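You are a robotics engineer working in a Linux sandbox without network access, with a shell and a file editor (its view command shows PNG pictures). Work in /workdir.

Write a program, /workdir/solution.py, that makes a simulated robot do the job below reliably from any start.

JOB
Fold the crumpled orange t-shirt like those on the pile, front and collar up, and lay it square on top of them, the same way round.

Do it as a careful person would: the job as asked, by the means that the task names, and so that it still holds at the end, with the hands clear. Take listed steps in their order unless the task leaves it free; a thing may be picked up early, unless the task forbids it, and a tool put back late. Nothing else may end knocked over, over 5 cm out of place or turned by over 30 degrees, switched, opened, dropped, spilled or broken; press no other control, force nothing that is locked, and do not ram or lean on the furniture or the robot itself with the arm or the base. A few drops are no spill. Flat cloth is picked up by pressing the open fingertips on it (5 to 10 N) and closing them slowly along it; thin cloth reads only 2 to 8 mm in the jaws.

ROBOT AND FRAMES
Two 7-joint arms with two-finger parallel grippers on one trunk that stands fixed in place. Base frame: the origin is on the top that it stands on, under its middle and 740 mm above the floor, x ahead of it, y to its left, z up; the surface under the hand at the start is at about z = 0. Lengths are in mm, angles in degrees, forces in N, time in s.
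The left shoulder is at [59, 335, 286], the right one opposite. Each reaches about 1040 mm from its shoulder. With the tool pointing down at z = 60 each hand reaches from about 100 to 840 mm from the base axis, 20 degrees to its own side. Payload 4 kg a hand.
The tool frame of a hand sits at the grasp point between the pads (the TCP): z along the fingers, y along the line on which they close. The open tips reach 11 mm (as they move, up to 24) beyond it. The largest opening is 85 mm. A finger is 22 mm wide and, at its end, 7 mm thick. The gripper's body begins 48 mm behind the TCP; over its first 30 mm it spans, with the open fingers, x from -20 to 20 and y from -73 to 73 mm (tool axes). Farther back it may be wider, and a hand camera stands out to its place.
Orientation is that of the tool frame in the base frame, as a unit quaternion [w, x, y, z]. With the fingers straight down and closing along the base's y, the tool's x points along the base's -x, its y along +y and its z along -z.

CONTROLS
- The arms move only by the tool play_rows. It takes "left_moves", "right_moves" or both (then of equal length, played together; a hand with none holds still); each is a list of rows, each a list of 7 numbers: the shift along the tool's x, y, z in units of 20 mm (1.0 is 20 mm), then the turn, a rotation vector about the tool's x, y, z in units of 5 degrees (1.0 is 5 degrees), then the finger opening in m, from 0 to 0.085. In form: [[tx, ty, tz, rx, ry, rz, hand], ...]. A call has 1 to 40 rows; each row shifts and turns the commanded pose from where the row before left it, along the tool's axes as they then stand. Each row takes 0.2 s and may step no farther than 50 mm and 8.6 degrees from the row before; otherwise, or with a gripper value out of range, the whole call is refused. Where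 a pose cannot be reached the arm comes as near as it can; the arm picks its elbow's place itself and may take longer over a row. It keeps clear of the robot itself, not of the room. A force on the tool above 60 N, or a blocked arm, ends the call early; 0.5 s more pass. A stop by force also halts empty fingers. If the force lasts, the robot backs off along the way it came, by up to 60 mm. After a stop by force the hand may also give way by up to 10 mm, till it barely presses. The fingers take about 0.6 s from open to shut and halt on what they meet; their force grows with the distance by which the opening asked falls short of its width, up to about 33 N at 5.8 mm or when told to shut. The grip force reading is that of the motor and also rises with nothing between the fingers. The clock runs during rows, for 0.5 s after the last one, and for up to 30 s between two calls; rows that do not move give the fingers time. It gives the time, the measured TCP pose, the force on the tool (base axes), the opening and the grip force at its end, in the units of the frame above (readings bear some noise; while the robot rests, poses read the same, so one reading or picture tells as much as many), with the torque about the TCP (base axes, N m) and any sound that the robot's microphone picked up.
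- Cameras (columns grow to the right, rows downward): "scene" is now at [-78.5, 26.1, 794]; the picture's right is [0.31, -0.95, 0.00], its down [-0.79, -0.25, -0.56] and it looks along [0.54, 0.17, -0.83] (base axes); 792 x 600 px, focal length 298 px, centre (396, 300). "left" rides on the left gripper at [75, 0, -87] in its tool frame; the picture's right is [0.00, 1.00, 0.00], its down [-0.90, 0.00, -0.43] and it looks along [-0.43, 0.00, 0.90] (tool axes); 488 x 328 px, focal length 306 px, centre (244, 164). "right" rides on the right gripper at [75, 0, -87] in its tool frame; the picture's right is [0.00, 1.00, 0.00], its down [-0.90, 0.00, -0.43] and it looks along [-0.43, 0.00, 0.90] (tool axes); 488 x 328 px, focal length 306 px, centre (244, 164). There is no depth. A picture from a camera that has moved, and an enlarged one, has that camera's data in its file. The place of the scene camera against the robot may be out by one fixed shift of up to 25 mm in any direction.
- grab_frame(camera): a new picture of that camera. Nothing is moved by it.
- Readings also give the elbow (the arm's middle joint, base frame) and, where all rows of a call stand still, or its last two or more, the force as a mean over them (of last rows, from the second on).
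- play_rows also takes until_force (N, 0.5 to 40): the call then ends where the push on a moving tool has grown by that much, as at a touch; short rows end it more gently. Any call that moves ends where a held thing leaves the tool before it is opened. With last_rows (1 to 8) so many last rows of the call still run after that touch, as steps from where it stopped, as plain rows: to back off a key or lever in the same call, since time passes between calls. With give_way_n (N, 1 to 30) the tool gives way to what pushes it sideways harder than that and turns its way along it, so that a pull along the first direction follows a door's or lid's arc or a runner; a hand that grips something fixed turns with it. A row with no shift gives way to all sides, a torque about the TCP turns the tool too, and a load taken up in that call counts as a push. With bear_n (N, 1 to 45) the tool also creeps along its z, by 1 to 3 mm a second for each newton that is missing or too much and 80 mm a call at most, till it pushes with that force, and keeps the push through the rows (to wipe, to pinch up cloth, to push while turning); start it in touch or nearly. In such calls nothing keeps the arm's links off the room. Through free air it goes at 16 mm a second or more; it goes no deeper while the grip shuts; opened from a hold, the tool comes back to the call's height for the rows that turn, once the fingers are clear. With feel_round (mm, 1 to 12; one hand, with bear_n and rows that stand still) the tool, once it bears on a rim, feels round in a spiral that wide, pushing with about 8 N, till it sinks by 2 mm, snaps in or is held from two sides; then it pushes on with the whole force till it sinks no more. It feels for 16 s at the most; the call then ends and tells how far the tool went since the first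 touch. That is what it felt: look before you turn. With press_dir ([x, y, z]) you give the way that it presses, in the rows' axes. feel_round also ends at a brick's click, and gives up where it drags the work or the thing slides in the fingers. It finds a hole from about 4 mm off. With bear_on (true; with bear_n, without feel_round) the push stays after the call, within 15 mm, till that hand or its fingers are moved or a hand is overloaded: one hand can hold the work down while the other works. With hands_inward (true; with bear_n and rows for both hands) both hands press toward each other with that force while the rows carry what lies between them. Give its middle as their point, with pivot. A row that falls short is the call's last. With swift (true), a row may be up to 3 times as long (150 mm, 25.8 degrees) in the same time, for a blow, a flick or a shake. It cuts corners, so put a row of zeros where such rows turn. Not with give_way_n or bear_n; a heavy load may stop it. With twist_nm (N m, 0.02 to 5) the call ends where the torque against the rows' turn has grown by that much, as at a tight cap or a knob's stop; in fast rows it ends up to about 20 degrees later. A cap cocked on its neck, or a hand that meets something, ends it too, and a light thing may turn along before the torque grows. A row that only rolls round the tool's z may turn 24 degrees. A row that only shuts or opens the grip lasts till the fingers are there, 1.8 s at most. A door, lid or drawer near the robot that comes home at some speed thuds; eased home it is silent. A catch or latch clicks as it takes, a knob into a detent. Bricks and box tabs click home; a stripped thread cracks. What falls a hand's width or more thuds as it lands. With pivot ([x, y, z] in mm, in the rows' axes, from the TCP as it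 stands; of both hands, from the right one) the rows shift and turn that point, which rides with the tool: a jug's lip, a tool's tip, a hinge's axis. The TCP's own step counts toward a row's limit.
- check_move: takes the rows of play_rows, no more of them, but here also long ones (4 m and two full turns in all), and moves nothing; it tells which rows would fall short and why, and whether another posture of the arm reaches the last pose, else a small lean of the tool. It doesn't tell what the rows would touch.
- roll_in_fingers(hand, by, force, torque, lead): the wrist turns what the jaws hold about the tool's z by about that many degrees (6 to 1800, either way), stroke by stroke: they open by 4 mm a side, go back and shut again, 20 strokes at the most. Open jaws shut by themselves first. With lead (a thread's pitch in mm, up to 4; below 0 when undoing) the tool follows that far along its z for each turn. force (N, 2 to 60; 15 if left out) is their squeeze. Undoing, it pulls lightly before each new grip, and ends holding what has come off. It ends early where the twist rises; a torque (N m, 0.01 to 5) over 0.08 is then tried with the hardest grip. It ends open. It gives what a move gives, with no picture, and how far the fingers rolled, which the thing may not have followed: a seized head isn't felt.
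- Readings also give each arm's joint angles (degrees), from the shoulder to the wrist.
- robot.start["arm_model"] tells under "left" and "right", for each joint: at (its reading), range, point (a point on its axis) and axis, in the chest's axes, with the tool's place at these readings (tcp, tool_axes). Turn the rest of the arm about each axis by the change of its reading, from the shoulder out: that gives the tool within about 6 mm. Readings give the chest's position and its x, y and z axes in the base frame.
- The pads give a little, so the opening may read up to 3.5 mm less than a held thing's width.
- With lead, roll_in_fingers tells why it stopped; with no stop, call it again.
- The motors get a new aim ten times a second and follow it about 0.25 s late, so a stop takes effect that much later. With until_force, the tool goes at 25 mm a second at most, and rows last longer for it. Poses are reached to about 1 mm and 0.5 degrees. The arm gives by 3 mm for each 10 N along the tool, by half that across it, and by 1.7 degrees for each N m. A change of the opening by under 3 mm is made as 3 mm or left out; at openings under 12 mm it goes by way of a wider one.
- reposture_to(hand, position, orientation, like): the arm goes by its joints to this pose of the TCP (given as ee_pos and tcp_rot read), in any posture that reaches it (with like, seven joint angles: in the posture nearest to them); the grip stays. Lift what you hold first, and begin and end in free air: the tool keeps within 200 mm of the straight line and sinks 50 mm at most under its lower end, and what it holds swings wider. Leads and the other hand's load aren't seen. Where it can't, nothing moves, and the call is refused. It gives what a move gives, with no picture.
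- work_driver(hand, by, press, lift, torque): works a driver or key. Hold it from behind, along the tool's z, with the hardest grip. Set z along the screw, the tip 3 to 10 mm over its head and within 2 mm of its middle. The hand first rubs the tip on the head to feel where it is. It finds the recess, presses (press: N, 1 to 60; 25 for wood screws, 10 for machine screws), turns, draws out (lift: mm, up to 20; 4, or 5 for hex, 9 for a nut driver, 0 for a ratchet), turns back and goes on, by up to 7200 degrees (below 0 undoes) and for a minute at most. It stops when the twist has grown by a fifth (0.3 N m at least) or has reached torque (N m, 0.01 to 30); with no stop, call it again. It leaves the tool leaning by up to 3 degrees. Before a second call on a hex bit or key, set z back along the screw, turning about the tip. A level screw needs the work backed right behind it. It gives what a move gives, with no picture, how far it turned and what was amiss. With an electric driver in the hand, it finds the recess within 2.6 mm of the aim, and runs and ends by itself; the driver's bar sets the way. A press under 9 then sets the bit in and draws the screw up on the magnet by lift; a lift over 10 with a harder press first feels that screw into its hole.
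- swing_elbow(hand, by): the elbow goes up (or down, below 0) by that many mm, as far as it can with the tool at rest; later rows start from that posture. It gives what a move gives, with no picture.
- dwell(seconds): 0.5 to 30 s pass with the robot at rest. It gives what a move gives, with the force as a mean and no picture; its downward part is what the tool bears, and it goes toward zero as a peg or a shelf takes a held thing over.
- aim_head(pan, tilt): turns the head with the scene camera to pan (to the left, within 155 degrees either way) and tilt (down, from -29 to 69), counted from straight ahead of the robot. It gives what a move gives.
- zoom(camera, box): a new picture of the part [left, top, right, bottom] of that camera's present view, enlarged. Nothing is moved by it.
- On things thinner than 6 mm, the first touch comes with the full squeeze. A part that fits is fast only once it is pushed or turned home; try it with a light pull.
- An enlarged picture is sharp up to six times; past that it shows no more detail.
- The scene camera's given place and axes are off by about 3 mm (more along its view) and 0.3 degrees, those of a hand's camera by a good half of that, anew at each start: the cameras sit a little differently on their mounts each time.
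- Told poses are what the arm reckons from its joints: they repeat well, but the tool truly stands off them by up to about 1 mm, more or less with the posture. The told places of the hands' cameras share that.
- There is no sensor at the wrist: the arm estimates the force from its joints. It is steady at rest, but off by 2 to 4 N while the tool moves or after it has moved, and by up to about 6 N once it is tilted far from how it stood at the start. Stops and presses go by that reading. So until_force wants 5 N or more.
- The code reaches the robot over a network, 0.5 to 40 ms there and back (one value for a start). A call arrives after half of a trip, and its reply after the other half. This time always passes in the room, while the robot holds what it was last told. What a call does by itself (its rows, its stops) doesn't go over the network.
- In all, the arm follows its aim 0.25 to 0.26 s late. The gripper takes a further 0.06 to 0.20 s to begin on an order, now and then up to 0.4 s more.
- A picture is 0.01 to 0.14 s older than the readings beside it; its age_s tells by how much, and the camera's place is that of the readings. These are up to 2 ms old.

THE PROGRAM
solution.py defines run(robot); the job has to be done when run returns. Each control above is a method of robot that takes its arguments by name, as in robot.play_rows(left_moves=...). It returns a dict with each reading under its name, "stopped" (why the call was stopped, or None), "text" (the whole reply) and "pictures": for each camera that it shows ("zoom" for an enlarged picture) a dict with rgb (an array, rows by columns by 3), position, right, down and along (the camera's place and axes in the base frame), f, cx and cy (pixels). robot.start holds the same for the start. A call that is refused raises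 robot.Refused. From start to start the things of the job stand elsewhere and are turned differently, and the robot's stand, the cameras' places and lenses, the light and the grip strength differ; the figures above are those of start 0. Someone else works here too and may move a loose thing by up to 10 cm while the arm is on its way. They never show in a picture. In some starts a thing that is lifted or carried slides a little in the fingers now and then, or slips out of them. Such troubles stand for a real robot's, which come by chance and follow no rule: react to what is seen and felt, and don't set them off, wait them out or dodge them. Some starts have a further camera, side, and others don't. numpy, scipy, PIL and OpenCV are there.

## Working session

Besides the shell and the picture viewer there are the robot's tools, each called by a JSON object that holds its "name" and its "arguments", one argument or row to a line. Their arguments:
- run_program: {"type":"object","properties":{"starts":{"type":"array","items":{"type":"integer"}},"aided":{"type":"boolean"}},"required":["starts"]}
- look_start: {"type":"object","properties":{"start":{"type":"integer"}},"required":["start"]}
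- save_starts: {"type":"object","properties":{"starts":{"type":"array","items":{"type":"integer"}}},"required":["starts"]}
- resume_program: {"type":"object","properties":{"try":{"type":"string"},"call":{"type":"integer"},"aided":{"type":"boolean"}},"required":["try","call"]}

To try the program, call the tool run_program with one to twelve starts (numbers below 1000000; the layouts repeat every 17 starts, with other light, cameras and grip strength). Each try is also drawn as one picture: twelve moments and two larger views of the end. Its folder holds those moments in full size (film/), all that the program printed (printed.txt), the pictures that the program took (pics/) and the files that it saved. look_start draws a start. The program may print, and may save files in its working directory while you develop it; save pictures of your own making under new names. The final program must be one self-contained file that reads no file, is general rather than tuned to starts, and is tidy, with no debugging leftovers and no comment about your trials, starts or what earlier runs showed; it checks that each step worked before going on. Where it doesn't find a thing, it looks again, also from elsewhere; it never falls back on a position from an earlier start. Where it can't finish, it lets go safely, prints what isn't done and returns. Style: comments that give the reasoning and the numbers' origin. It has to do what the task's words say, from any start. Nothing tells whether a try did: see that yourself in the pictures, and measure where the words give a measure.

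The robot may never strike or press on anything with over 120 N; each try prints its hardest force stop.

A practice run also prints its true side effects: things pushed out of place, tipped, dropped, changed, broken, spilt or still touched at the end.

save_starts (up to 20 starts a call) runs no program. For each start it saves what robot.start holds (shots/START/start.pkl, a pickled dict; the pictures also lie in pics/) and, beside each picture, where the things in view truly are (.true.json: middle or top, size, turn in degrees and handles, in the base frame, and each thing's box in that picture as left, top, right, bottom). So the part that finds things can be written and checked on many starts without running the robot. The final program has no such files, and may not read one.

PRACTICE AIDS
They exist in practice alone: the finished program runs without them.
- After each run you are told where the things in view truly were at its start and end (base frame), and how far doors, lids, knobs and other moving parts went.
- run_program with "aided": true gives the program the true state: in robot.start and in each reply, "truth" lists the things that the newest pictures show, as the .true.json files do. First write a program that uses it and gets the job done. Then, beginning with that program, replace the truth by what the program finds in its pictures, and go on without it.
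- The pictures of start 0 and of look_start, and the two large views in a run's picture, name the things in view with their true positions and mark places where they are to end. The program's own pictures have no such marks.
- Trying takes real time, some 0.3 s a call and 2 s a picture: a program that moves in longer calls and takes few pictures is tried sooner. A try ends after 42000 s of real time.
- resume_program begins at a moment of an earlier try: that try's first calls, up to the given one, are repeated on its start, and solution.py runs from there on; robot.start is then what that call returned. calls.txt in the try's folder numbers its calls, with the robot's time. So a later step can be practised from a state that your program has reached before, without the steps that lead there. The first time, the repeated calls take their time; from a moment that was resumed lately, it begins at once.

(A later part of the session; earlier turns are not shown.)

```bash
cd /workdir/runs; for s in 87 62 60 44 39 41 35; do echo "== $s"; awk '/^-- do \[.half/{p=1} p{print; n++} /release/&&p{exit}' 027_start$s/log.txt | grep -vE "pic |straighten|approach|look_at" | cut -c1-220; done; grep basket 027_start87/log.txt | cut -c1-200; awk '/^-- do \[.side.*9.5/{p=1} p{print; n++} n>24{exit}' 027_start60/log.txt | cut -c1-220
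```

```text
== 87
-- do ['half'] t=352.0 rating 11.1
   aim left [ 279. -240.    2.  169.    1.    5.   60.] moved -1
   aim right [ 386. -257.    2.  349.   -6.    6.   60.] moved -11
#157 [2377s t=359.8 cpu0.0] pinch4  [272,-270,22] F[1,-1,0] o61.2 g1 q[72,64,0,52,3,68,118] | [382,-289,23] F[0,1,6] o61.6 g1 q[-1,36,-2,124,-11,26,-2]
#158 [2404s t=361.7 cpu0.0] pinch7  [279,-244,27] F[1,-4,6] o12.5 g3 q[70,60,0,61,3,63,119] | [389,-261,28] F[0,-1,8] o11.3 g2 q[3,36,-2,122,-12,27,-5]
#159 [2503s t=367.3 cpu0.0] pinch1  [279,-243,27] F[1,-2,7] o6.2 g14 q[70,60,-1,60,3,64,120] | [389,-258,28] F[-1,3,7] o3.5 g43 q[4,36,-2,122,-12,27,-6]
#160 [2563s t=371.2 cpu0.0] lead16  [347,145,46] F[3,-2,0] o4.7 g43 q[34,31,2,126,-3,23,138] | [461,118,47] F[-3,2,1] o3.5 g43 q[41,54,-2,70,-12,56,-46]
#161 [2586s t=373.1 cpu0.0] release7  [356,198,117] F[1,-2,-2] o15.6 g0 q[26,20,2,125,-1,35,145] | [470,169,117] F[0,2,-1] o15.6 g0 q[45,55,0,54,-12,71,-52]
== 62
-- do ['half'] t=441.5 rating 0.5
   aim left [ 283. -249.    2.  172.    1.    5.   60.] moved 1
   aim right [ 405. -275.    2.  352.   -6.    6.   60.] moved -9
#197 [2595s t=448.8 cpu0.0] pinch4  [279,-281,22] F[0,0,3] o60.1 g1 q[70,66,-3,48,5,71,115] | [403,-306,22] F[-1,0,6] o61.6 g1 q[-3,38,-2,120,-9,29,1]
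#198 [2615s t=450.7 cpu0.0] pinch7  [282,-253,28] F[-1,-2,7] o12.5 g2 q[69,62,-3,57,5,65,115] | [409,-279,28] F[-1,-2,5] o13.5 g1 q[1,37,-2,119,-10,30,-2]
#199 [2687s t=456.2 cpu0.0] pinch1  [283,-251,28] F[-1,2,7] o4.7 g28 q[69,62,-3,57,5,66,115] | [409,-278,28] F[0,0,7] o6.8 g10 q[1,37,-3,119,-10,30,-2]
#200 [2733s t=460.1 cpu0.0] lead16  [332,129,48] F[0,0,0] o4.4 g27 q[35,31,-2,126,3,23,132] | [462,108,45] F[0,1,1] o5.2 g5 q[40,54,-2,71,-12,56,-43]
#201 [2750s t=462.0 cpu0.0] release7  [340,181,118] F[1,2,-1] o16.4 g0 q[26,19,-3,126,2,36,141] | [469,160,116] F[0,0,0] o16.1 g0 q[44,55,-1,56,-11,70,-48]
== 60
-- do ['half'] t=506.5 rating 3.4
   aim left [ 216. -197.    2.  171.   -6.    6.   60.] moved 5
   aim right [ 335. -229.    2.  351.  -13.    7.   60.] moved -5
#223 [3049s t=515.4 cpu0.0] pinch4  [212,-229,23] F[0,-1,2] o59.5 g1 q[72,59,-1,65,-4,64,119] | [334,-261,23] F[1,1,5] o61.7 g0 q[1,37,-6,126,-10,30,-7]
#224 [3063s t=517.3 cpu0.0] pinch7  [218,-202,28] F[0,-4,5] o13.2 g3 q[71,55,-1,72,-3,60,120] | [340,-232,29] F[0,-2,6] o12.5 g1 q[4,37,-6,124,-11,32,-10]
#225 [3123s t=522.8 cpu0.0] pinch1  [219,-200,28] F[0,-2,6] o6.0 g9 q[71,55,-1,72,-3,60,120] | [340,-231,29] F[-1,0,6] o6.5 g9 q[4,37,-7,124,-11,32,-10]
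#226 [3158s t=526.8 cpu0.1] lead16  [276,176,44] F[1,-2,0] o4.1 g24 q[51,29,12,135,1,21,128] | [404,157,47] F[-1,1,1] o4.3 g24 q[47,54,-4,73,-10,53,-53]
#227 [3171s t=528.7 cpu0.0] release7  [286,229,114] F[0,-1,-2] o16.1 g0 q[42,15,12,135,7,34,133] | [413,209,117] F[0,1,1] o16.3 g0 q[50,54,-3,56,-9,69,-58]
== 44
-- do ['half'] t=381.8 rating 8.1
   aim left [315. 242.   2. 327.  -6.  -2.  60.] moved 0
   aim right [415. 185.   2. 327. -21.   8.  60.] moved -4
#176 [2520s t=390.4 cpu0.0] pinch4  [334,268,22] F[2,-1,6] o60.5 g2 q[9,34,-1,133,-7,19,30] | [438,208,24] F[-1,0,7] o60.1 g1 q[46,72,4,37,-25,81,-72]
#177 [2542s t=392.4 cpu0.0] pinch7  [318,242,27] F[4,3,8] o14.1 g3 q[12,33,-2,134,-9,19,27] | [424,183,29] F[1,4,8] o13.2 g1 q[46,67,4,49,-25,76,-68]
#178 [2623s t=397.9 cpu0.0] pinch1  [318,242,27] F[1,1,8] o8.4 g10 q[12,33,-2,134,-9,19,27] | [424,182,29] F[-2,1,8] o5.9 g9 q[46,67,4,50,-25,76,-68]
#179 [2668s t=401.7 cpu0.0] lead16  [103,-80,46] F[4,-1,-1] o6.4 g5 q[83,38,-2,109,3,36,-54] | [213,-152,45] F[-3,1,3] o4.0 g24 q[14,36,-7,135,-37,32,-18]
#180 [2689s t=403.6 cpu0.0] release7  [74,-124,117] F[3,-1,-2] o15.6 g0 q[87,34,-2,98,2,51,-57] | [184,-196,115] F[0,0,2] o16.1 g0 q[10,20,-2,140,-28,45,-21]
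== 39
-- do ['half'] t=395.6 rating 6.1
   aim left [320. 226.   2. 326.  -6.  -2.  60.] moved -1
   aim right [428. 167.   2. 326. -21.   8.  60.] moved -1
#171 [2456s t=403.7 cpu0.0] pinch4  [338,252,22] F[-1,-1,4] o61.0 g1 q[11,34,-1,131,-7,20,28] | [452,190,24] F[-1,0,4] o61.4 g0 q[44,71,4,40,-24,80,-70]
#172 [2478s t=405.7 cpu0.0] pinch7  [324,228,27] F[2,1,5] o12.9 g1 q[16,33,-2,132,-8,20,25] | [437,166,29] F[0,1,6] o12.9 g2 q[44,66,3,51,-24,75,-68]
#173 [2569s t=411.2 cpu0.0] pinch1  [323,227,27] F[1,-1,5] o4.4 g38 q[16,33,-2,132,-8,20,25] | [436,165,29] F[-2,-2,7] o5.9 g9 q[44,66,3,51,-24,75,-68]
#174 [2622s t=414.7 cpu0.0] lead15  [110,-80,48] F[2,0,0] o4.4 g38 q[85,34,3,118,-6,23,-44] | [223,-157,45] F[-1,1,4] o5.2 g6 q[22,35,-2,131,-27,36,-34]
#175 [2642s t=416.6 cpu0.0] release7  [80,-124,119] F[0,0,-1] o16.3 g0 q[92,29,7,107,-6,39,-48] | [193,-200,114] F[1,0,1] o16.3 g0 q[20,20,1,136,-21,47,-35]
== 41
-- do ['half'] t=315.7 rating 5.5
   aim left [333. 231.   2. 324.  -6.  -2.  60.] moved -4
   aim right [433. 150.   2. 324. -21.   9.  60.] moved -2
#141 [1993s t=323.6 cpu0.0] pinch4  [352,256,22] F[1,1,3] o61.6 g1 q[10,35,-2,128,-6,22,30] | [458,172,24] F[0,1,4] o60.5 g0 q[43,69,3,45,-24,77,-70]
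#142 [2023s t=325.6 cpu0.0] pinch7  [338,232,28] F[0,2,5] o12.2 g1 q[15,33,-1,130,-7,22,26] | [442,148,29] F[1,3,5] o12.2 g1 q[42,64,2,55,-24,73,-67]
#143 [2127s t=331.1 cpu0.0] pinch1  [337,231,29] F[1,0,6] o6.5 g8 q[15,33,-1,130,-7,22,26] | [442,147,30] F[0,0,7] o6.5 g9 q[42,64,2,55,-24,73,-67]
#144 [2193s t=334.8 cpu0.0] lead16  [105,-76,47] F[1,-1,1] o4.3 g25 q[79,38,-7,110,8,35,-54] | [223,-160,44] F[0,1,1] o4.7 g24 q[22,35,-2,131,-27,36,-35]
#145 [2225s t=337.5 cpu0.0] release7  [75,-118,118] F[0,0,-1] o16.6 g0 q[82,34,-8,99,6,50,-57] | [193,-204,115] F[0,0,0] o15.8 g0 q[19,20,1,136,-21,47,-36]
== 35
-- do ['half'] t=353.9 rating 5.7
   aim left [307. 236.   2. 328.  -6.  -2.  60.] moved 6
   aim right [421. 184.   2. 328. -21.   7.  60.] moved -13
#159 [2285s t=360.0 cpu0.0] pinch4  [325,263,22] F[-1,1,5] o59.8 g1 q[16,34,6,134,-20,19,41] | [444,207,24] F[0,0,3] o59.8 g0 q[46,73,4,35,-24,83,-72]
#160 [2317s t=362.4 cpu0.0] pinch7  [309,237,27] F[-1,1,8] o13.3 g3 q[20,32,6,135,-21,20,37] | [430,184,28] F[0,2,7] o11.2 g1 q[45,68,3,47,-24,77,-68]
#161 [2404s t=367.9 cpu0.0] pinch1  [309,237,27] F[-1,-2,9] o4.3 g42 q[19,32,5,135,-21,19,38] | [429,183,29] F[-1,1,8] o2.9 g12 q[46,68,3,47,-24,77,-69]
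#162 [2462s t=371.7 cpu0.0] lead16  [111,-75,45] F[1,2,-1] o4.3 g41 q[95,38,16,111,-15,36,-37] | [229,-148,45] F[1,2,0] o2.9 g12 q[23,36,-3,129,-27,37,-33]
#163 [2483s t=373.6 cpu0.0] release7  [83,-120,115] F[1,0,-2] o16.6 g0 q[100,35,19,99,-13,52,-44] | [202,-193,115] F[1,0,-1] o15.8 g0 q[20,21,1,134,-21,48,-34]
   thing {'name': 'shallow wash basket', 'centre': [458.0, 340.0, 28.0], 'size': [240.0, 260.0, 55.0], 'yaw': -82.0, 'tilt': 0, 'foot_top_z': [0.0, 55.0]}
   thing {'name': 'shallow wash basket', 'centre': [460.0, 351.0, 28.0], 'size': [240.0, 260.0, 55.0], 'yaw': -84.0, 'tilt': 0, 'foot_top_z': [0.0, 55.0]}
-- do ['side'] t=305.4 rating 9.5
#134 [1887s t=309.4 cpu0.8] approach12  [451,330,260] F[1,0,-2] o84.7 g0 q[24,15,32,100,-9,67,10] | [449,-331,260] F[0,2,2] o85.2 g0 q[-1,14,-1,99,0,68,0]
#135 [1888s t=311.5 cpu0.0] straighten0  [451,329,260] F[0,-1,-2] o84.7 g0 q[2,14,3,100,-1,66,2] | [449,-331,260] F[0,2,2] o85.2 g0 q[-1,14,-1,99,0,68,0]
#136 [1891s t=315.8 cpu0.4] approach13  [204,155,121] F[0,0,-1] o39.6 g0 q[40,19,-30,133,26,45,11] | [76,-120,120] F[-1,2,0] o38.9 g0 q[56,16,-37,136,16,40,-26]
#137 [1892s t=317.7 cpu0.0] straighten0  [204,155,120] F[-1,0,-1] o39.6 g0 q[62,16,-2,133,15,42,24] | [76,-120,120] F[0,2,1] o38.9 g0 q[56,16,-37,136,16,40,-26]
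#138 [1894s t=320.8 cpu0.0] straighten0  [204,155,120] F[-1,0,-1] o39.6 g0 q[62,16,-2,133,15,42,24] | [76,-120,120] F[0,2,1] o38.9 g0 q[87,12,0,137,2,38,-9]
#139 pic left cpu0.0 own [[209, 170, 8], [502, 113, 5], [461, -185, 1], [62, -130, 5]] neck [271.0, -279.0, 3.0] open 0.93 top 31.0 corners [[502, 113, 5], [198, 172, 6], [73, -153, 3], [457, -247, 19]]
   aim left [221. 156.   2. 620.   4.  13.  39.] moved -4
#140 pic right cpu0.0 own [[209, 170, 8], [502, 113, 5], [461, -185, 1], [62, -130, 5]] neck [271.0, -279.0, 3.0] open 0.93 top 31.0 corners [[502, 113, 5], [198, 172, 6], [73, -153, 3], [457, -247, 19]]
   aim right [  91. -125.    2.  440.    1.   -7.   39.] moved -5
#141 [1900s t=322.2 cpu0.0] pinch4  [200,155,27] F[0,0,0] o39.6 g0 q[67,33,4,139,23,20,14] | [70,-118,26] F[0,2,3] o38.9 g0 q[89,31,0,143,4,13,-13]
#142 [1921s t=324.1 cpu0.0] pinch7  [220,151,28] F[-3,0,5] o9.6 g0 q[64,33,4,137,24,21,16] | [90,-122,28] F[-2,2,5] o11.3 g0 q[83,31,0,143,6,13,-9]
#143 [2004s t=329.6 cpu0.0] pinch1  [220,151,28] F[-2,0,5] o3.1 g9 q[64,33,4,137,24,21,16] | [91,-123,28] F[1,1,6] o3.6 g8 q[83,31,0,143,6,13,-9]
#144 [2046s t=332.9 cpu0.0] lead13  [286,142,32] F[0,0,0] o2.9 g8 q[30,36,-14,123,16,34,43] | [309,-160,46] F[0,1,1] o3.6 g8 q[33,34,-4,122,7,36,37]
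#145 [2066s t=334.8 cpu0.0] release7  [307,138,102] F[0,-2,-2] o31.7 g0 q[26,28,-18,117,12,48,49] | [330,-164,117] F[0,0,1] o32.4 g0 q[29,26,-6,116,6,50,41]
== step after call 145 things [(array([406., 390.]), 723), (array([  73., -513.]), 418)] ['hem', 'hem', 'side']
#146 [2069s t=336.3 cpu0.1] straighten0  [307,138,101] F[-1,-1,-2] o31.7 g0 q[37,27,-2,117,3,47,59] | [330,-164,116] F[-1,0,0] o32.4 g0 q[29,26,-6,116,6,50,41]
#147 [2071s t=338.8 cpu0.0] look_at9  [302,-81,421] F[2,2,0] o85.2 g0 q[45,14,-9,72,-10,83,52] | [443,-185,420] F[0,2,1] o85.2 g0 q[0,17,-1,72,-26,100,63]
#148 pic left cpu0.0 own [[331, 138, 17], [504, 111, 6], [461, -185, 1], [319, -175, 15]] neck [271.0, -278.0, 3.0] open 0.72 top 33.0 corners [[504, 111, 6], [282, 161, 3], [194, -243, 10], [457, -248, 19]]
   squared [array([342., -72., 171.]), array([256., 419.]), np.float64(23.0)]
   fit [array([347., 142., 168.]), np.float32(10.0)]
   hem None
-- do ['heap'] t=338.8 rating 0.1
#149 [2075s t=343.5 cpu0.5] approach15  [363,505,259] F[-1,1,-2] o85.2 g0 q[-8,9,26,107,-4,65,50] | [340,104,127] F[2,1,1] o60.0 g0 q[54,38,-6,88,6,54,27]
#150 [2092s t=348.6 cpu0.0] feel24 stopped in row 23 (right hand): the force on the tool changed by as much as was asked; the commanded pose now lies on th [363,505,259] F[-1,1,-2] o85.2 g0 q[-8,9,26,107,-5,65,50] | [342
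```

```bash
cd /workdir/dev; ls; wc -l src/*; cat src/a_*.py src/b_*.py src/c_*.py
```

```text
aims.py
build.sh
dbg.py
drift.py
e1.py
e10.py
e11.py
e12.py
e2.py
e3.py
e4.py
e5.py
e6.py
e7.py
e8.py
e9.py
fake.py
feet.py
folds.py
gaps.py
k1.py
k2.py
k3.py
keep
kin.py
last.sh
lays.py
lib0.py
lib1.py
lib2.py
load.py
log.txt
m.png
m0.png
m1.png
m2.png
masks.py
meas.py
mont.py
neck.py
o.png
o0.txt
o2.txt
off.py
ortho.py
pick.py
pinches.py
s1.py
show.sh
sil.py
src
src_019
src_021
src_022
src_023
src_024
src_025
src_026
src_027
steps.py
stereo.py
strips.py
sub.py
sum.sh
sum2.sh
t1.py
t10.py
t11.py
t12.py
t13.py
t14.py
t15.py
t16.py
t17.py
t2.py
t3.py
t4.py
t5.py
t6.py
t7.py
t8.py
t8all.sh
t9.py
top.py
why.py
z2.py
zooms.py
   98 src/a_geom.py
  194 src/b_arm.py
  142 src/c_robot.py
  146 src/d_view.py
  142 src/e_room.py
  315 src/f_plan.py
  145 src/g_shirt.py
  292 src/h_hands.py
  254 src/i_job.py
 1728 total
"""Fold a crumpled t-shirt with two arms and lay it square on its pile.

Lengths are in mm and angles in degrees, in the robot's base frame.
"""
from contextlib import suppress

import cv2
import numpy as np
from scipy import ndimage
from scipy.spatial.transform import Rotation

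HANDS = ('left', 'right')
OTHER = {'left': 'right', 'right': 'left'}


class Trouble(Exception):
    """A step did not work; the caller lets go, looks again and starts over."""


# ---------------------------------------------------------------- geometry
# A frame is (x, y, turn) on the table.  A pose is seven numbers: the point
# between the fingertips (3), the bearing in which the hand camera stands out,
# the tilt of the fingers from straight down (a vector, 2) and the opening.

def unit(angle):
    return np.stack([np.cos(np.radians(angle)), np.sin(np.radians(angle))], -1)


def bearing(v):
    return np.degrees(np.arctan2(v[..., 1], v[..., 0]))


def wrap(angle, period=360):
    return (angle + period / 2) % period - period / 2


def length(v):
    return np.sqrt(dot(v, v))


def dot(a, b):
    return np.einsum('...i,...i->...', a, b)


def at(xy, z):
    xy = np.asarray(xy, float)
    return np.concatenate([xy, np.broadcast_to(z, xy.shape[:-1])[..., None]], -1)


def turned(v, angle):
    v, (c, s) = np.asarray(v, float), np.moveaxis(unit(angle), -1, 0)
    return np.stack([c * v[..., 0] - s * v[..., 1], s * v[..., 0] + c * v[..., 1]], -1)


def to_world(frame, xy):
    return frame[..., :2] + turned(xy, frame[..., 2])


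def to_local(frame, xy):
    return turned(xy - frame[..., :2], -frame[..., 2])


def pose(xy, z, camera, tilt=(0, 0), opening=0):
    return np.array([*xy, z, camera, *tilt, opening], float)


def placed(frame, local):
    """Poses given in a frame, as poses in the base frame."""
    xy = to_world(frame, local[..., :2])
    out = np.array(np.broadcast_to(local, xy.shape[:-1] + (7,)))
    out[..., :2], out[..., 4:6] = xy, turned(local[..., 4:6], frame[..., 2])
    out[..., 3] += frame[..., 2]
    return out


def changed(old, shift=(0, 0), z=None, opening=None):
    new = old.copy()
    new[:2] += shift
    new[2] = old[2] if z is None else z
    new[6] = old[6] if opening is None else opening
    return new


def grid(*axes):
    return np.stack(np.meshgrid(*axes, indexing='ij'), -1).reshape(-1, len(axes)).astype(float)


def border(corners, step):
    """Points along a closed polygon, at most `step` apart."""
    corners = np.asarray(corners, float)
    return np.concatenate([np.linspace(a, b, int(length(b - a) // step) + 1, endpoint=False)
                           for a, b in zip(corners, np.roll(corners, -1, 0))])


def box(half_x, y0, y1):
    return np.array([(-half_x, y0), (half_x, y0), (half_x, y1), (-half_x, y1)], float)


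# --------------------------------------------------------------- arm model
# Shoulders and link lengths are those of the robot's arm model.  Each arm is
# kept in an upright plane, elbow up, and is wrapped in balls for clearance.
SHOULDER = {'left': np.array([60., 330, 286]), 'right': np.array([60., -330, 286])}
SENSE = {'left': -1, 'right': 1}       # the left arm's joints turn the other way round
UPPER_ARM, FOREARM, WRIST_TO_TCP = 421, 314, 310
CAMERA_AT = np.array([75., 0, -87])
BALLS = np.array([50, 50, 50, 48, 48, 48, 46, 45, 40, 26, 26, 28, 28, 18, 18], float)
STRAY = np.array([7, 14, 20, 14, 7] + [0] * 10)    # the elbow does not quite keep to that plane
ELBOW, WRIST, FINGERS = 2, 5, 13       # the numbers of their balls
POSTS = ((60, 330, 50, 330), (60, -330, 50, 330), (0, 0, 42, 200), (-40, 0, 40, 900))  # x, y, radius, top
SHELF_HEIGHT, SHELF_DEPTH = 775, 195   # room left for what hangs on a wall above the work
LIMIT = 9                      # each term of the strain reaches this at its hard limit


def tip_length(opening):
    """The fingertips swing forward as they close: 11 mm past the TCP open, 24 mm shut."""
    return np.interp(opening, [20, 40, 60, 85], [24, 22.8, 19, 11])


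def tool_axes(poses):
    tilt = np.radians(poses[..., 4:6])
    size = length(tilt)
    z = at(tilt * np.sinc(size / np.pi)[..., None], -np.cos(size))
    level = at(unit(poses[..., 3]), 0)
    x = level - (dot(level, z) / (1 + np.cos(size)))[..., None] * (z - [0, 0, 1])
    return x, np.cross(z, x), z


def tool_frame(poses):
    """TCP and rotation matrix of poses."""
    x, y, z = tool_axes(poses)
    return poses[..., :3] - tip_length(poses[..., 6:]) * z, np.stack([x, y, z], -1)


def heading(hand, point):
    return bearing(point[..., :2] - SHOULDER[hand][:2])


def roll_of(hand, poses):
    """The camera's bearing, counted from the arm's heading.  The wrist's stop lies at about half a turn."""
    return poses[..., 3] - heading(hand, poses)


def around(hand, angle, radius):
    return SHOULDER[hand][:2] + unit(angle) * np.asarray(radius)[..., None]


def excess(value, easy, hard):
    """0 up to the easy value, LIMIT at the hard one, and steep beyond that."""
    share = np.maximum((value - easy) / (hard - easy), 0)
    return LIMIT * (share ** 2 + 10 * np.maximum(share - 1, 0))


def posture(hand, poses):
    """Balls round the arm, strain on its joints, and the direction of its forearm with its three bends."""
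    x, y, z = tool_axes(poses)
    tcp = poses[..., :3] - tip_length(poses[..., 6:]) * z
    wrist = tcp - WRIST_TO_TCP * z
    line = wrist - SHOULDER[hand]
    reach, radius = length(line), length(line[..., :2]) + 1e-6
    cosine = (UPPER_ARM ** 2 + reach ** 2 - FOREARM ** 2) / (2 * UPPER_ARM * reach)
    rise = np.arctan2(line[..., 2], radius) + np.arccos(np.clip(cosine, -1, 1))
    upper = at(line[..., :2] * (np.cos(rise) / radius)[..., None], np.sin(rise))
    elbow = SHOULDER[hand] + UPPER_ARM * upper
    fore = (wrist - elbow) / length(wrist - elbow)[..., None]
    bends = np.degrees([np.pi / 2 - rise, np.arccos(np.clip(dot(upper, fore), -1, 1)),
                        np.arccos(np.clip(dot(fore, z), -1, 1))])
    roll = np.degrees(np.arctan2(dot(fore, y), dot(fore, x)))
    # The joint ranges allow a reach of 243 to 735, a wrist bend of 117 and a
    # roll of 175.  A straight wrist, or one above the shoulder, is singular, and
    # an upper arm that leans back does not follow when the hand swings round.
    strain = (excess(reach, 700, 730) + excess(reach, 292, 258) + excess(radius, 140, 70) + excess(bends[0], 10, -15)
              + excess(bends[2], 102, 115) + excess(bends[2], 25, 0) + excess(abs(roll), 150, 175)
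              + excess(z[..., 2] - fore[..., 2], -.1, .3))
    knuckle, finger = (18 + poses[..., 6:] / 3) * y, (8 + poses[..., 6:] / 2) * y
    balls = np.stack([elbow - 280 * upper, elbow - 140 * upper, elbow, elbow + 105 * fore, elbow + 210 * fore, wrist,
                      tcp - 225 * z, tcp - 150 * z, tcp - 95 * z, tcp - 50 * z + knuckle, tcp - 50 * z - knuckle,
                      tcp - 100 * z + 72 * x + 22 * y, tcp - 100 * z + 72 * x - 22 * y, tcp + finger, tcp - finger], -2)
    return balls, strain, (fore, bends)


def joint_angles(hand, goal):
    """The seven joints' angles at a pose, with the arm in its upright plane."""
    balls, _, (fore, (shoulder, elbow, wrist)) = posture(hand, goal)
    x, y, z = tool_axes(goal)
    turn, sign = heading(hand, balls[WRIST]), SENSE[hand]
    normal = at(unit(turn + 90), 0)
    twist, roll = np.degrees(np.arctan2([z @ normal, fore @ y], [z @ np.cross(normal, fore), fore @ x]))
    return np.array([sign * turn, shoulder, 0, elbow, -sign * twist, wrist, sign * roll])


def strain_of(hand, poses, walls):
    """Balls and strain of poses, counting the walls, the table and the robot's own posts."""
    balls, strain, _ = posture(hand, poses)
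    height = balls[..., 2]
    gap = height - BALLS + 15                       # the table is the best known of them
    gap[..., FINGERS:] = np.inf                     # and the fingers are meant to touch it
    for normal, offset in walls:
        to_wall = offset - balls[..., :2] @ normal - BALLS - STRAY
        to_shelf = np.maximum(to_wall - SHELF_DEPTH, SHELF_HEIGHT - height - BALLS) + 20
        gap = np.minimum(gap, np.minimum(to_wall, to_shelf))
    for x, y, radius, top in POSTS:
        first = WRIST + 1 if y == SHOULDER[hand][1] else 0
        to_post = length(at(balls[..., :2] - (x, y), np.maximum(height - top, 0))) - BALLS - radius
        gap[..., first:] = np.minimum(gap, to_post)[..., first:]
    return balls, strain + excess(gap.min(-1), 50, 5)


def crowding(balls, others):
    """Strain from the nearness of the two arms."""
    balls, others, radii = (part.astype(np.float32) for part in (balls, others, BALLS + STRAY))
    square = (dot(balls, balls)[..., :, None] + dot(others, others)[..., None, :]
              - 2 * balls @ np.swapaxes(others, -1, -2))
    gap = np.sqrt(np.maximum(square, 0)) - (radii[:, None] + radii)
    return excess(gap.reshape(*gap.shape[:-2], -1).min(-1), 45, 5)


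def with_tilts(poses, tilts):
    out = np.array(np.broadcast_to(poses[..., None, :], poses.shape[:-1] + (tilts.shape[-2], 7)))
    out[..., 4:6] += tilts
    return out


def eased(hand, poses, walls, keep, over=None):
    """Each pose with the `keep` extra tilts that suit the arm best; their balls and their strain.

    Fingers that are to pinch come down from the poses `over` these.  They may tip
    only about the line on which they close, so that both still meet the table.
    """
    if over is not None:
        amounts = np.array([0, 7, -7, 14, -14, 22, -22])
        tilts, price = amounts[:, None] * unit(poses[..., 3:4]), (amounts / 14) ** 2
    else:
        amounts = np.array([(0, 0), (15, 0), (30, 0), (45, 0), (58, 0), (-15, 0), (-30, 0),
                            (0, 18), (0, -18), (30, 25), (30, -25)])
        tilts, price = turned(amounts, heading(hand, poses)[..., None]), (length(amounts) / 40) ** 2
    options = with_tilts(poses, tilts)
    balls, strain = strain_of(hand, options, walls)
    if over is not None:
        strain = np.maximum(strain, strain_of(hand, with_tilts(over, tilts), walls)[1])
    best = (*np.indices(strain.shape[:-1] + (keep,))[:-1], np.argsort(strain + price)[..., :keep])
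    return options[best], balls[best], (strain + price)[best]


TILTS = np.array(sorted((t for t in grid(*[np.arange(-64, 65, 8)] * 2) if length(t) < 66), key=length))
TILT_CHANGE = (length(TILTS[:, None] - TILTS) / 16) ** 2


def relieved(tracks, walls, still, exact):
    """Tilt the hands along their tracks so that the arms reach and keep clear.

    The tilts are chosen for a whole track at once (dynamic programming), one arm
    after the other.  Returns the tracks and the worst strain left on them.
    """
    tracks, moving = dict(tracks), [h for h in HANDS if h not in still]
    options = {h: with_tilts(tracks[h], TILTS) for h in moving}
    fits = {h: strain_of(h, options[h], walls) for h in moving}
    for turn, hand in enumerate(moving + moving[:-1]):
        balls, strain = fits[hand]
        if turn or len(moving) == 1:
            strain = strain + crowding(balls, posture(OTHER[hand], tracks[OTHER[hand]])[0][:, None])
        cost = strain + (length(TILTS) / 40) ** 2
        cost[0, 1:] = 1e9
        cost[-1, 1:] += 1e9 * exact
        total, came = cost[0], []
        for row in cost[1:]:
            through = total + TILT_CHANGE
            came.append(through.argmin(1))
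            total = through.min(1) + row
        choice = [total.argmin()]
        for back in came[::-1]:
            choice.insert(0, back[choice[0]])
        tilt = TILTS[choice]
        tilt[1:-1] = (tilt[:-2] + 2 * tilt[1:-1] + tilt[2:]) / 4
        tracks[hand] = options[hand][:, 0].copy()
        tracks[hand][:, 4:6] += tilt
    fits = {h: strain_of(h, tracks[h], walls) for h in HANDS}
    strain = np.maximum(np.max([fits[h][1] for h in moving], 0), crowding(fits['left'][0], fits['right'][0]))
    return tracks, strain[1:].max() - max(strain[0] - LIMIT / 2, 0)   # a way out of a tight spot is allowed


def paced(tracks, step, turn=8.):
    """Resample both tracks so that no row shifts by more than `step` or turns by more than `turn`."""
    effort = 1e-6
    for track in tracks.values():
        tcp, axes = tool_frame(track)
        angle = np.degrees(Rotation.from_matrix(np.swapaxes(axes[:-1], 1, 2) @ axes[1:]).magnitude())
        effort = np.maximum(effort, np.maximum(length(np.diff(tcp, axis=0)) / step, angle / turn))
    clock = np.r_[0, np.cumsum(effort)]
    times = np.linspace(0, clock[-1], int(clock[-1]) + 2)
    return {h: np.stack([np.interp(times, clock, column) for column in track.T], 1) for h, track in tracks.items()}


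# ------------------------------------------------------------------ motion
CLEAR = 95        # fingertip height for travel: above the pile, the heap and a low basket
OPEN = 85


def lookout(hand, angle, radius, z, lean):
    """An open hand that points and looks away from its shoulder."""
    return pose(around(hand, angle, radius), z, angle, unit(angle) * lean, OPEN)


AT_REST = {hand: lookout(hand, 0, 390, 250, 0) for hand in HANDS}     # far from each other and from any joint's limit


class Arms:
    """Moves the two hands through poses and checks that they got there."""

    def __init__(self, robot):
        self.robot, self.walls, self.pose = robot, [], {}
        self.reading = robot.start
        for hand in HANDS:
            opening = self.reading[hand + '_opening']
            self.pose[hand] = pose((0, 0), 0, 0, opening=min(opening, OPEN) if opening > 15 else 0)
        self.take(robot.start)

    def measured(self, hand):
        w, x, y, z = self.reading[hand + '_tcp_rot']
        return np.array(self.reading[hand + '_ee_pos'], float), Rotation.from_quat([x, y, z, w]).as_matrix()

    def take(self, reply):
        """Note a reply; the poses then are the measured ones."""
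        self.reading = reply
        for hand in HANDS:
            tcp, axes = self.measured(hand)
            x, z, opening = axes[:, 0], axes[:, 2], self.pose[hand][6]
            level = x + x[2] / (1 - z[2]) * (z - [0, 0, 1])
            tip = tcp + tip_length(opening) * z
            camera = heading(hand, tip) + SENSE[hand] * reply[hand + '_joint angles'][6]     # tells which way the wrist has rolled
            camera += wrap(bearing(level) - camera)
            tilt = unit(bearing(z)) * np.degrees(np.arccos(min(-z[2], 1)))
            self.pose[hand] = pose(tip[:2], tip[2], camera, tilt, opening)

    def play(self, tracks, **options):
        """Play poses, one to a row."""
        for first in range(0, len(next(iter(tracks.values()))), 40):
            moves = {}
            for hand, track in tracks.items():
                track = np.array(track[first:first + 40])
                tcp, axes = (np.concatenate([[now], rest]) for now, rest in zip(self.measured(hand), tool_frame(track)))
                back = np.swapaxes(axes[:-1], 1, 2)
                shift = (back @ np.diff(tcp, axis=0)[..., None])[..., 0]
                turn = Rotation.from_matrix(back @ axes[1:]).as_rotvec(degrees=True)
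                moves[hand + '_moves'] = np.c_[shift / 20, turn / 5, np.clip(track[:, 6], 0, OPEN) / 1000].tolist()
                self.pose[hand] = track[-1]
            aims = dict(self.pose)
            try:
                self.take(self.robot.play_rows(**moves, **options))
            except self.robot.Refused as refusal:
                self.take(self.reading)
                raise Trouble(f'a move was refused: {refusal}')
            if options:
                return bool(self.reading['stopped'])
            if self.reading['stopped'] or any(length(aims[h][:3] - self.pose[h][:3]) > 15 for h in tracks):
                raise Trouble(f"a move ended early: {self.reading['stopped'] or 'a hand fell short'}")

    def plan(self, ways, step, exact=False):
        """Rows through the given poses, and their worst strain."""
        count = len(next(iter(ways.values())))
        tracks = {h: np.array([self.pose[h], *ways.get(h, [self.pose[h]] * count)]) for h in HANDS}
        for track in tracks.values():
            track[:, 3] = np.unwrap(track[:, 3], period=360)
        tracks, strain = relieved(paced(tracks, 45, 12), self.walls, [h for h in HANDS if h not in ways], exact)
        return {h: track[1:] for h, track in paced(tracks, step).items() if h in ways}, strain

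    def move(self, ways, step=46, **options):
        """Go through poses; the openings change evenly on the way."""
        tracks, strain = self.plan(ways, step)
        if strain > 2 * LIMIT:
            raise Trouble('the arms cannot follow a move')
        return self.play(tracks, **options)

    def swing(self, hand, goal, pull=0):
        """A way for an empty hand: up and round its own shoulder, drawn in by the share `pull` on the way."""
        start = changed(self.pose[hand], z=max(self.pose[hand][2], CLEAR - 5))
        share = np.linspace(0, 1, 7)
        course = np.array([heading(hand, p) for p in (start, goal)])
        radius = np.array([length(p[:2] - SHOULDER[hand][:2]) for p in (start, goal)])
        way = np.linspace(start, goal, 7)
        angle = np.interp(share, (0, 1), course)
        way[:, :2] = around(hand, angle, np.interp(share, (0, 1), radius) * (1 - pull * np.sin(np.pi * share)))
        way[:, 3] = angle + np.interp(share, (0, 1), (roll_of(hand, start), wrap(roll_of(hand, goal))))
        way[:, 2] += 250 * max(pull, 0) * np.sin(np.pi * share)
        return list(way)

    def travel(self, goals, detour=True):
        """Bring empty hands to poses, if need be one after the other or by a detour."""
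        self.level_elbows(self.pose, AT_REST)
        best = None
        for pull, first in [(p, f) for f in (None, *goals) for p in (0, .25, -.2)]:
            ways = {h: self.swing(h, goal, pull) for h, goal in goals.items()}
            if first:
                ways = {h: way + way[-1:] * 7 if h == first else way[:1] * 7 + way for h, way in ways.items()}
            tracks, strain = self.plan(ways, 46, exact=True)
            if best is None or strain < best[1] - 1:
                best = tracks, strain
            if strain < LIMIT / 2:
                break
        if best[1] > LIMIT and detour:
            self.travel(AT_REST, False)
            return self.travel(goals, False)
        if best[1] > 2 * LIMIT:
            raise Trouble('no free way for the hands')
        count = len(next(iter(best[0].values())))
        for rows in np.array_split(np.arange(count), count // 18 + 1):
            self.play({h: track[rows] for h, track in best[0].items()})
            self.level_elbows(self.pose)

    def straighten(self, hand, goal):
        """Go to a pose by the joints, ending with the arm in its upright plane."""
        tcp, axes = tool_frame(changed(goal, opening=self.pose[hand][6]))
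        x, y, z, w = Rotation.from_matrix(axes).as_quat()
        try:
            self.take(self.robot.reposture_to(hand=hand, position=tcp.tolist(), orientation=np.array([w, x, y, z]).tolist(),
                                              like=joint_angles(hand, goal).tolist()))
        except self.robot.Refused as refusal:
            raise Trouble(f'an arm could not be straightened: {refusal}')

    def level_elbows(self, *places):
        """An elbow lags whenever its hand swings round, and the lags would add up.

        It is brought back into its plane at the first of these places where that works.
        """
        for place, hand in ((place, hand) for place in places for hand in HANDS):
            off = length(self.reading[hand + '_elbow'] - posture(hand, self.pose[hand])[0][ELBOW])
            if off > 40 or abs(self.reading[hand + '_joint angles'][2]) > 35:
                with suppress(Trouble):            # too near the other arm: it is done at the next stop
                    self.straighten(hand, place[hand])

    def holds(self, hand):
        """Shut and empty, the jaws read 0; the thinnest tuft of cloth keeps them 0.3 mm apart."""
        return self.reading[hand + '_opening'] > .15
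```

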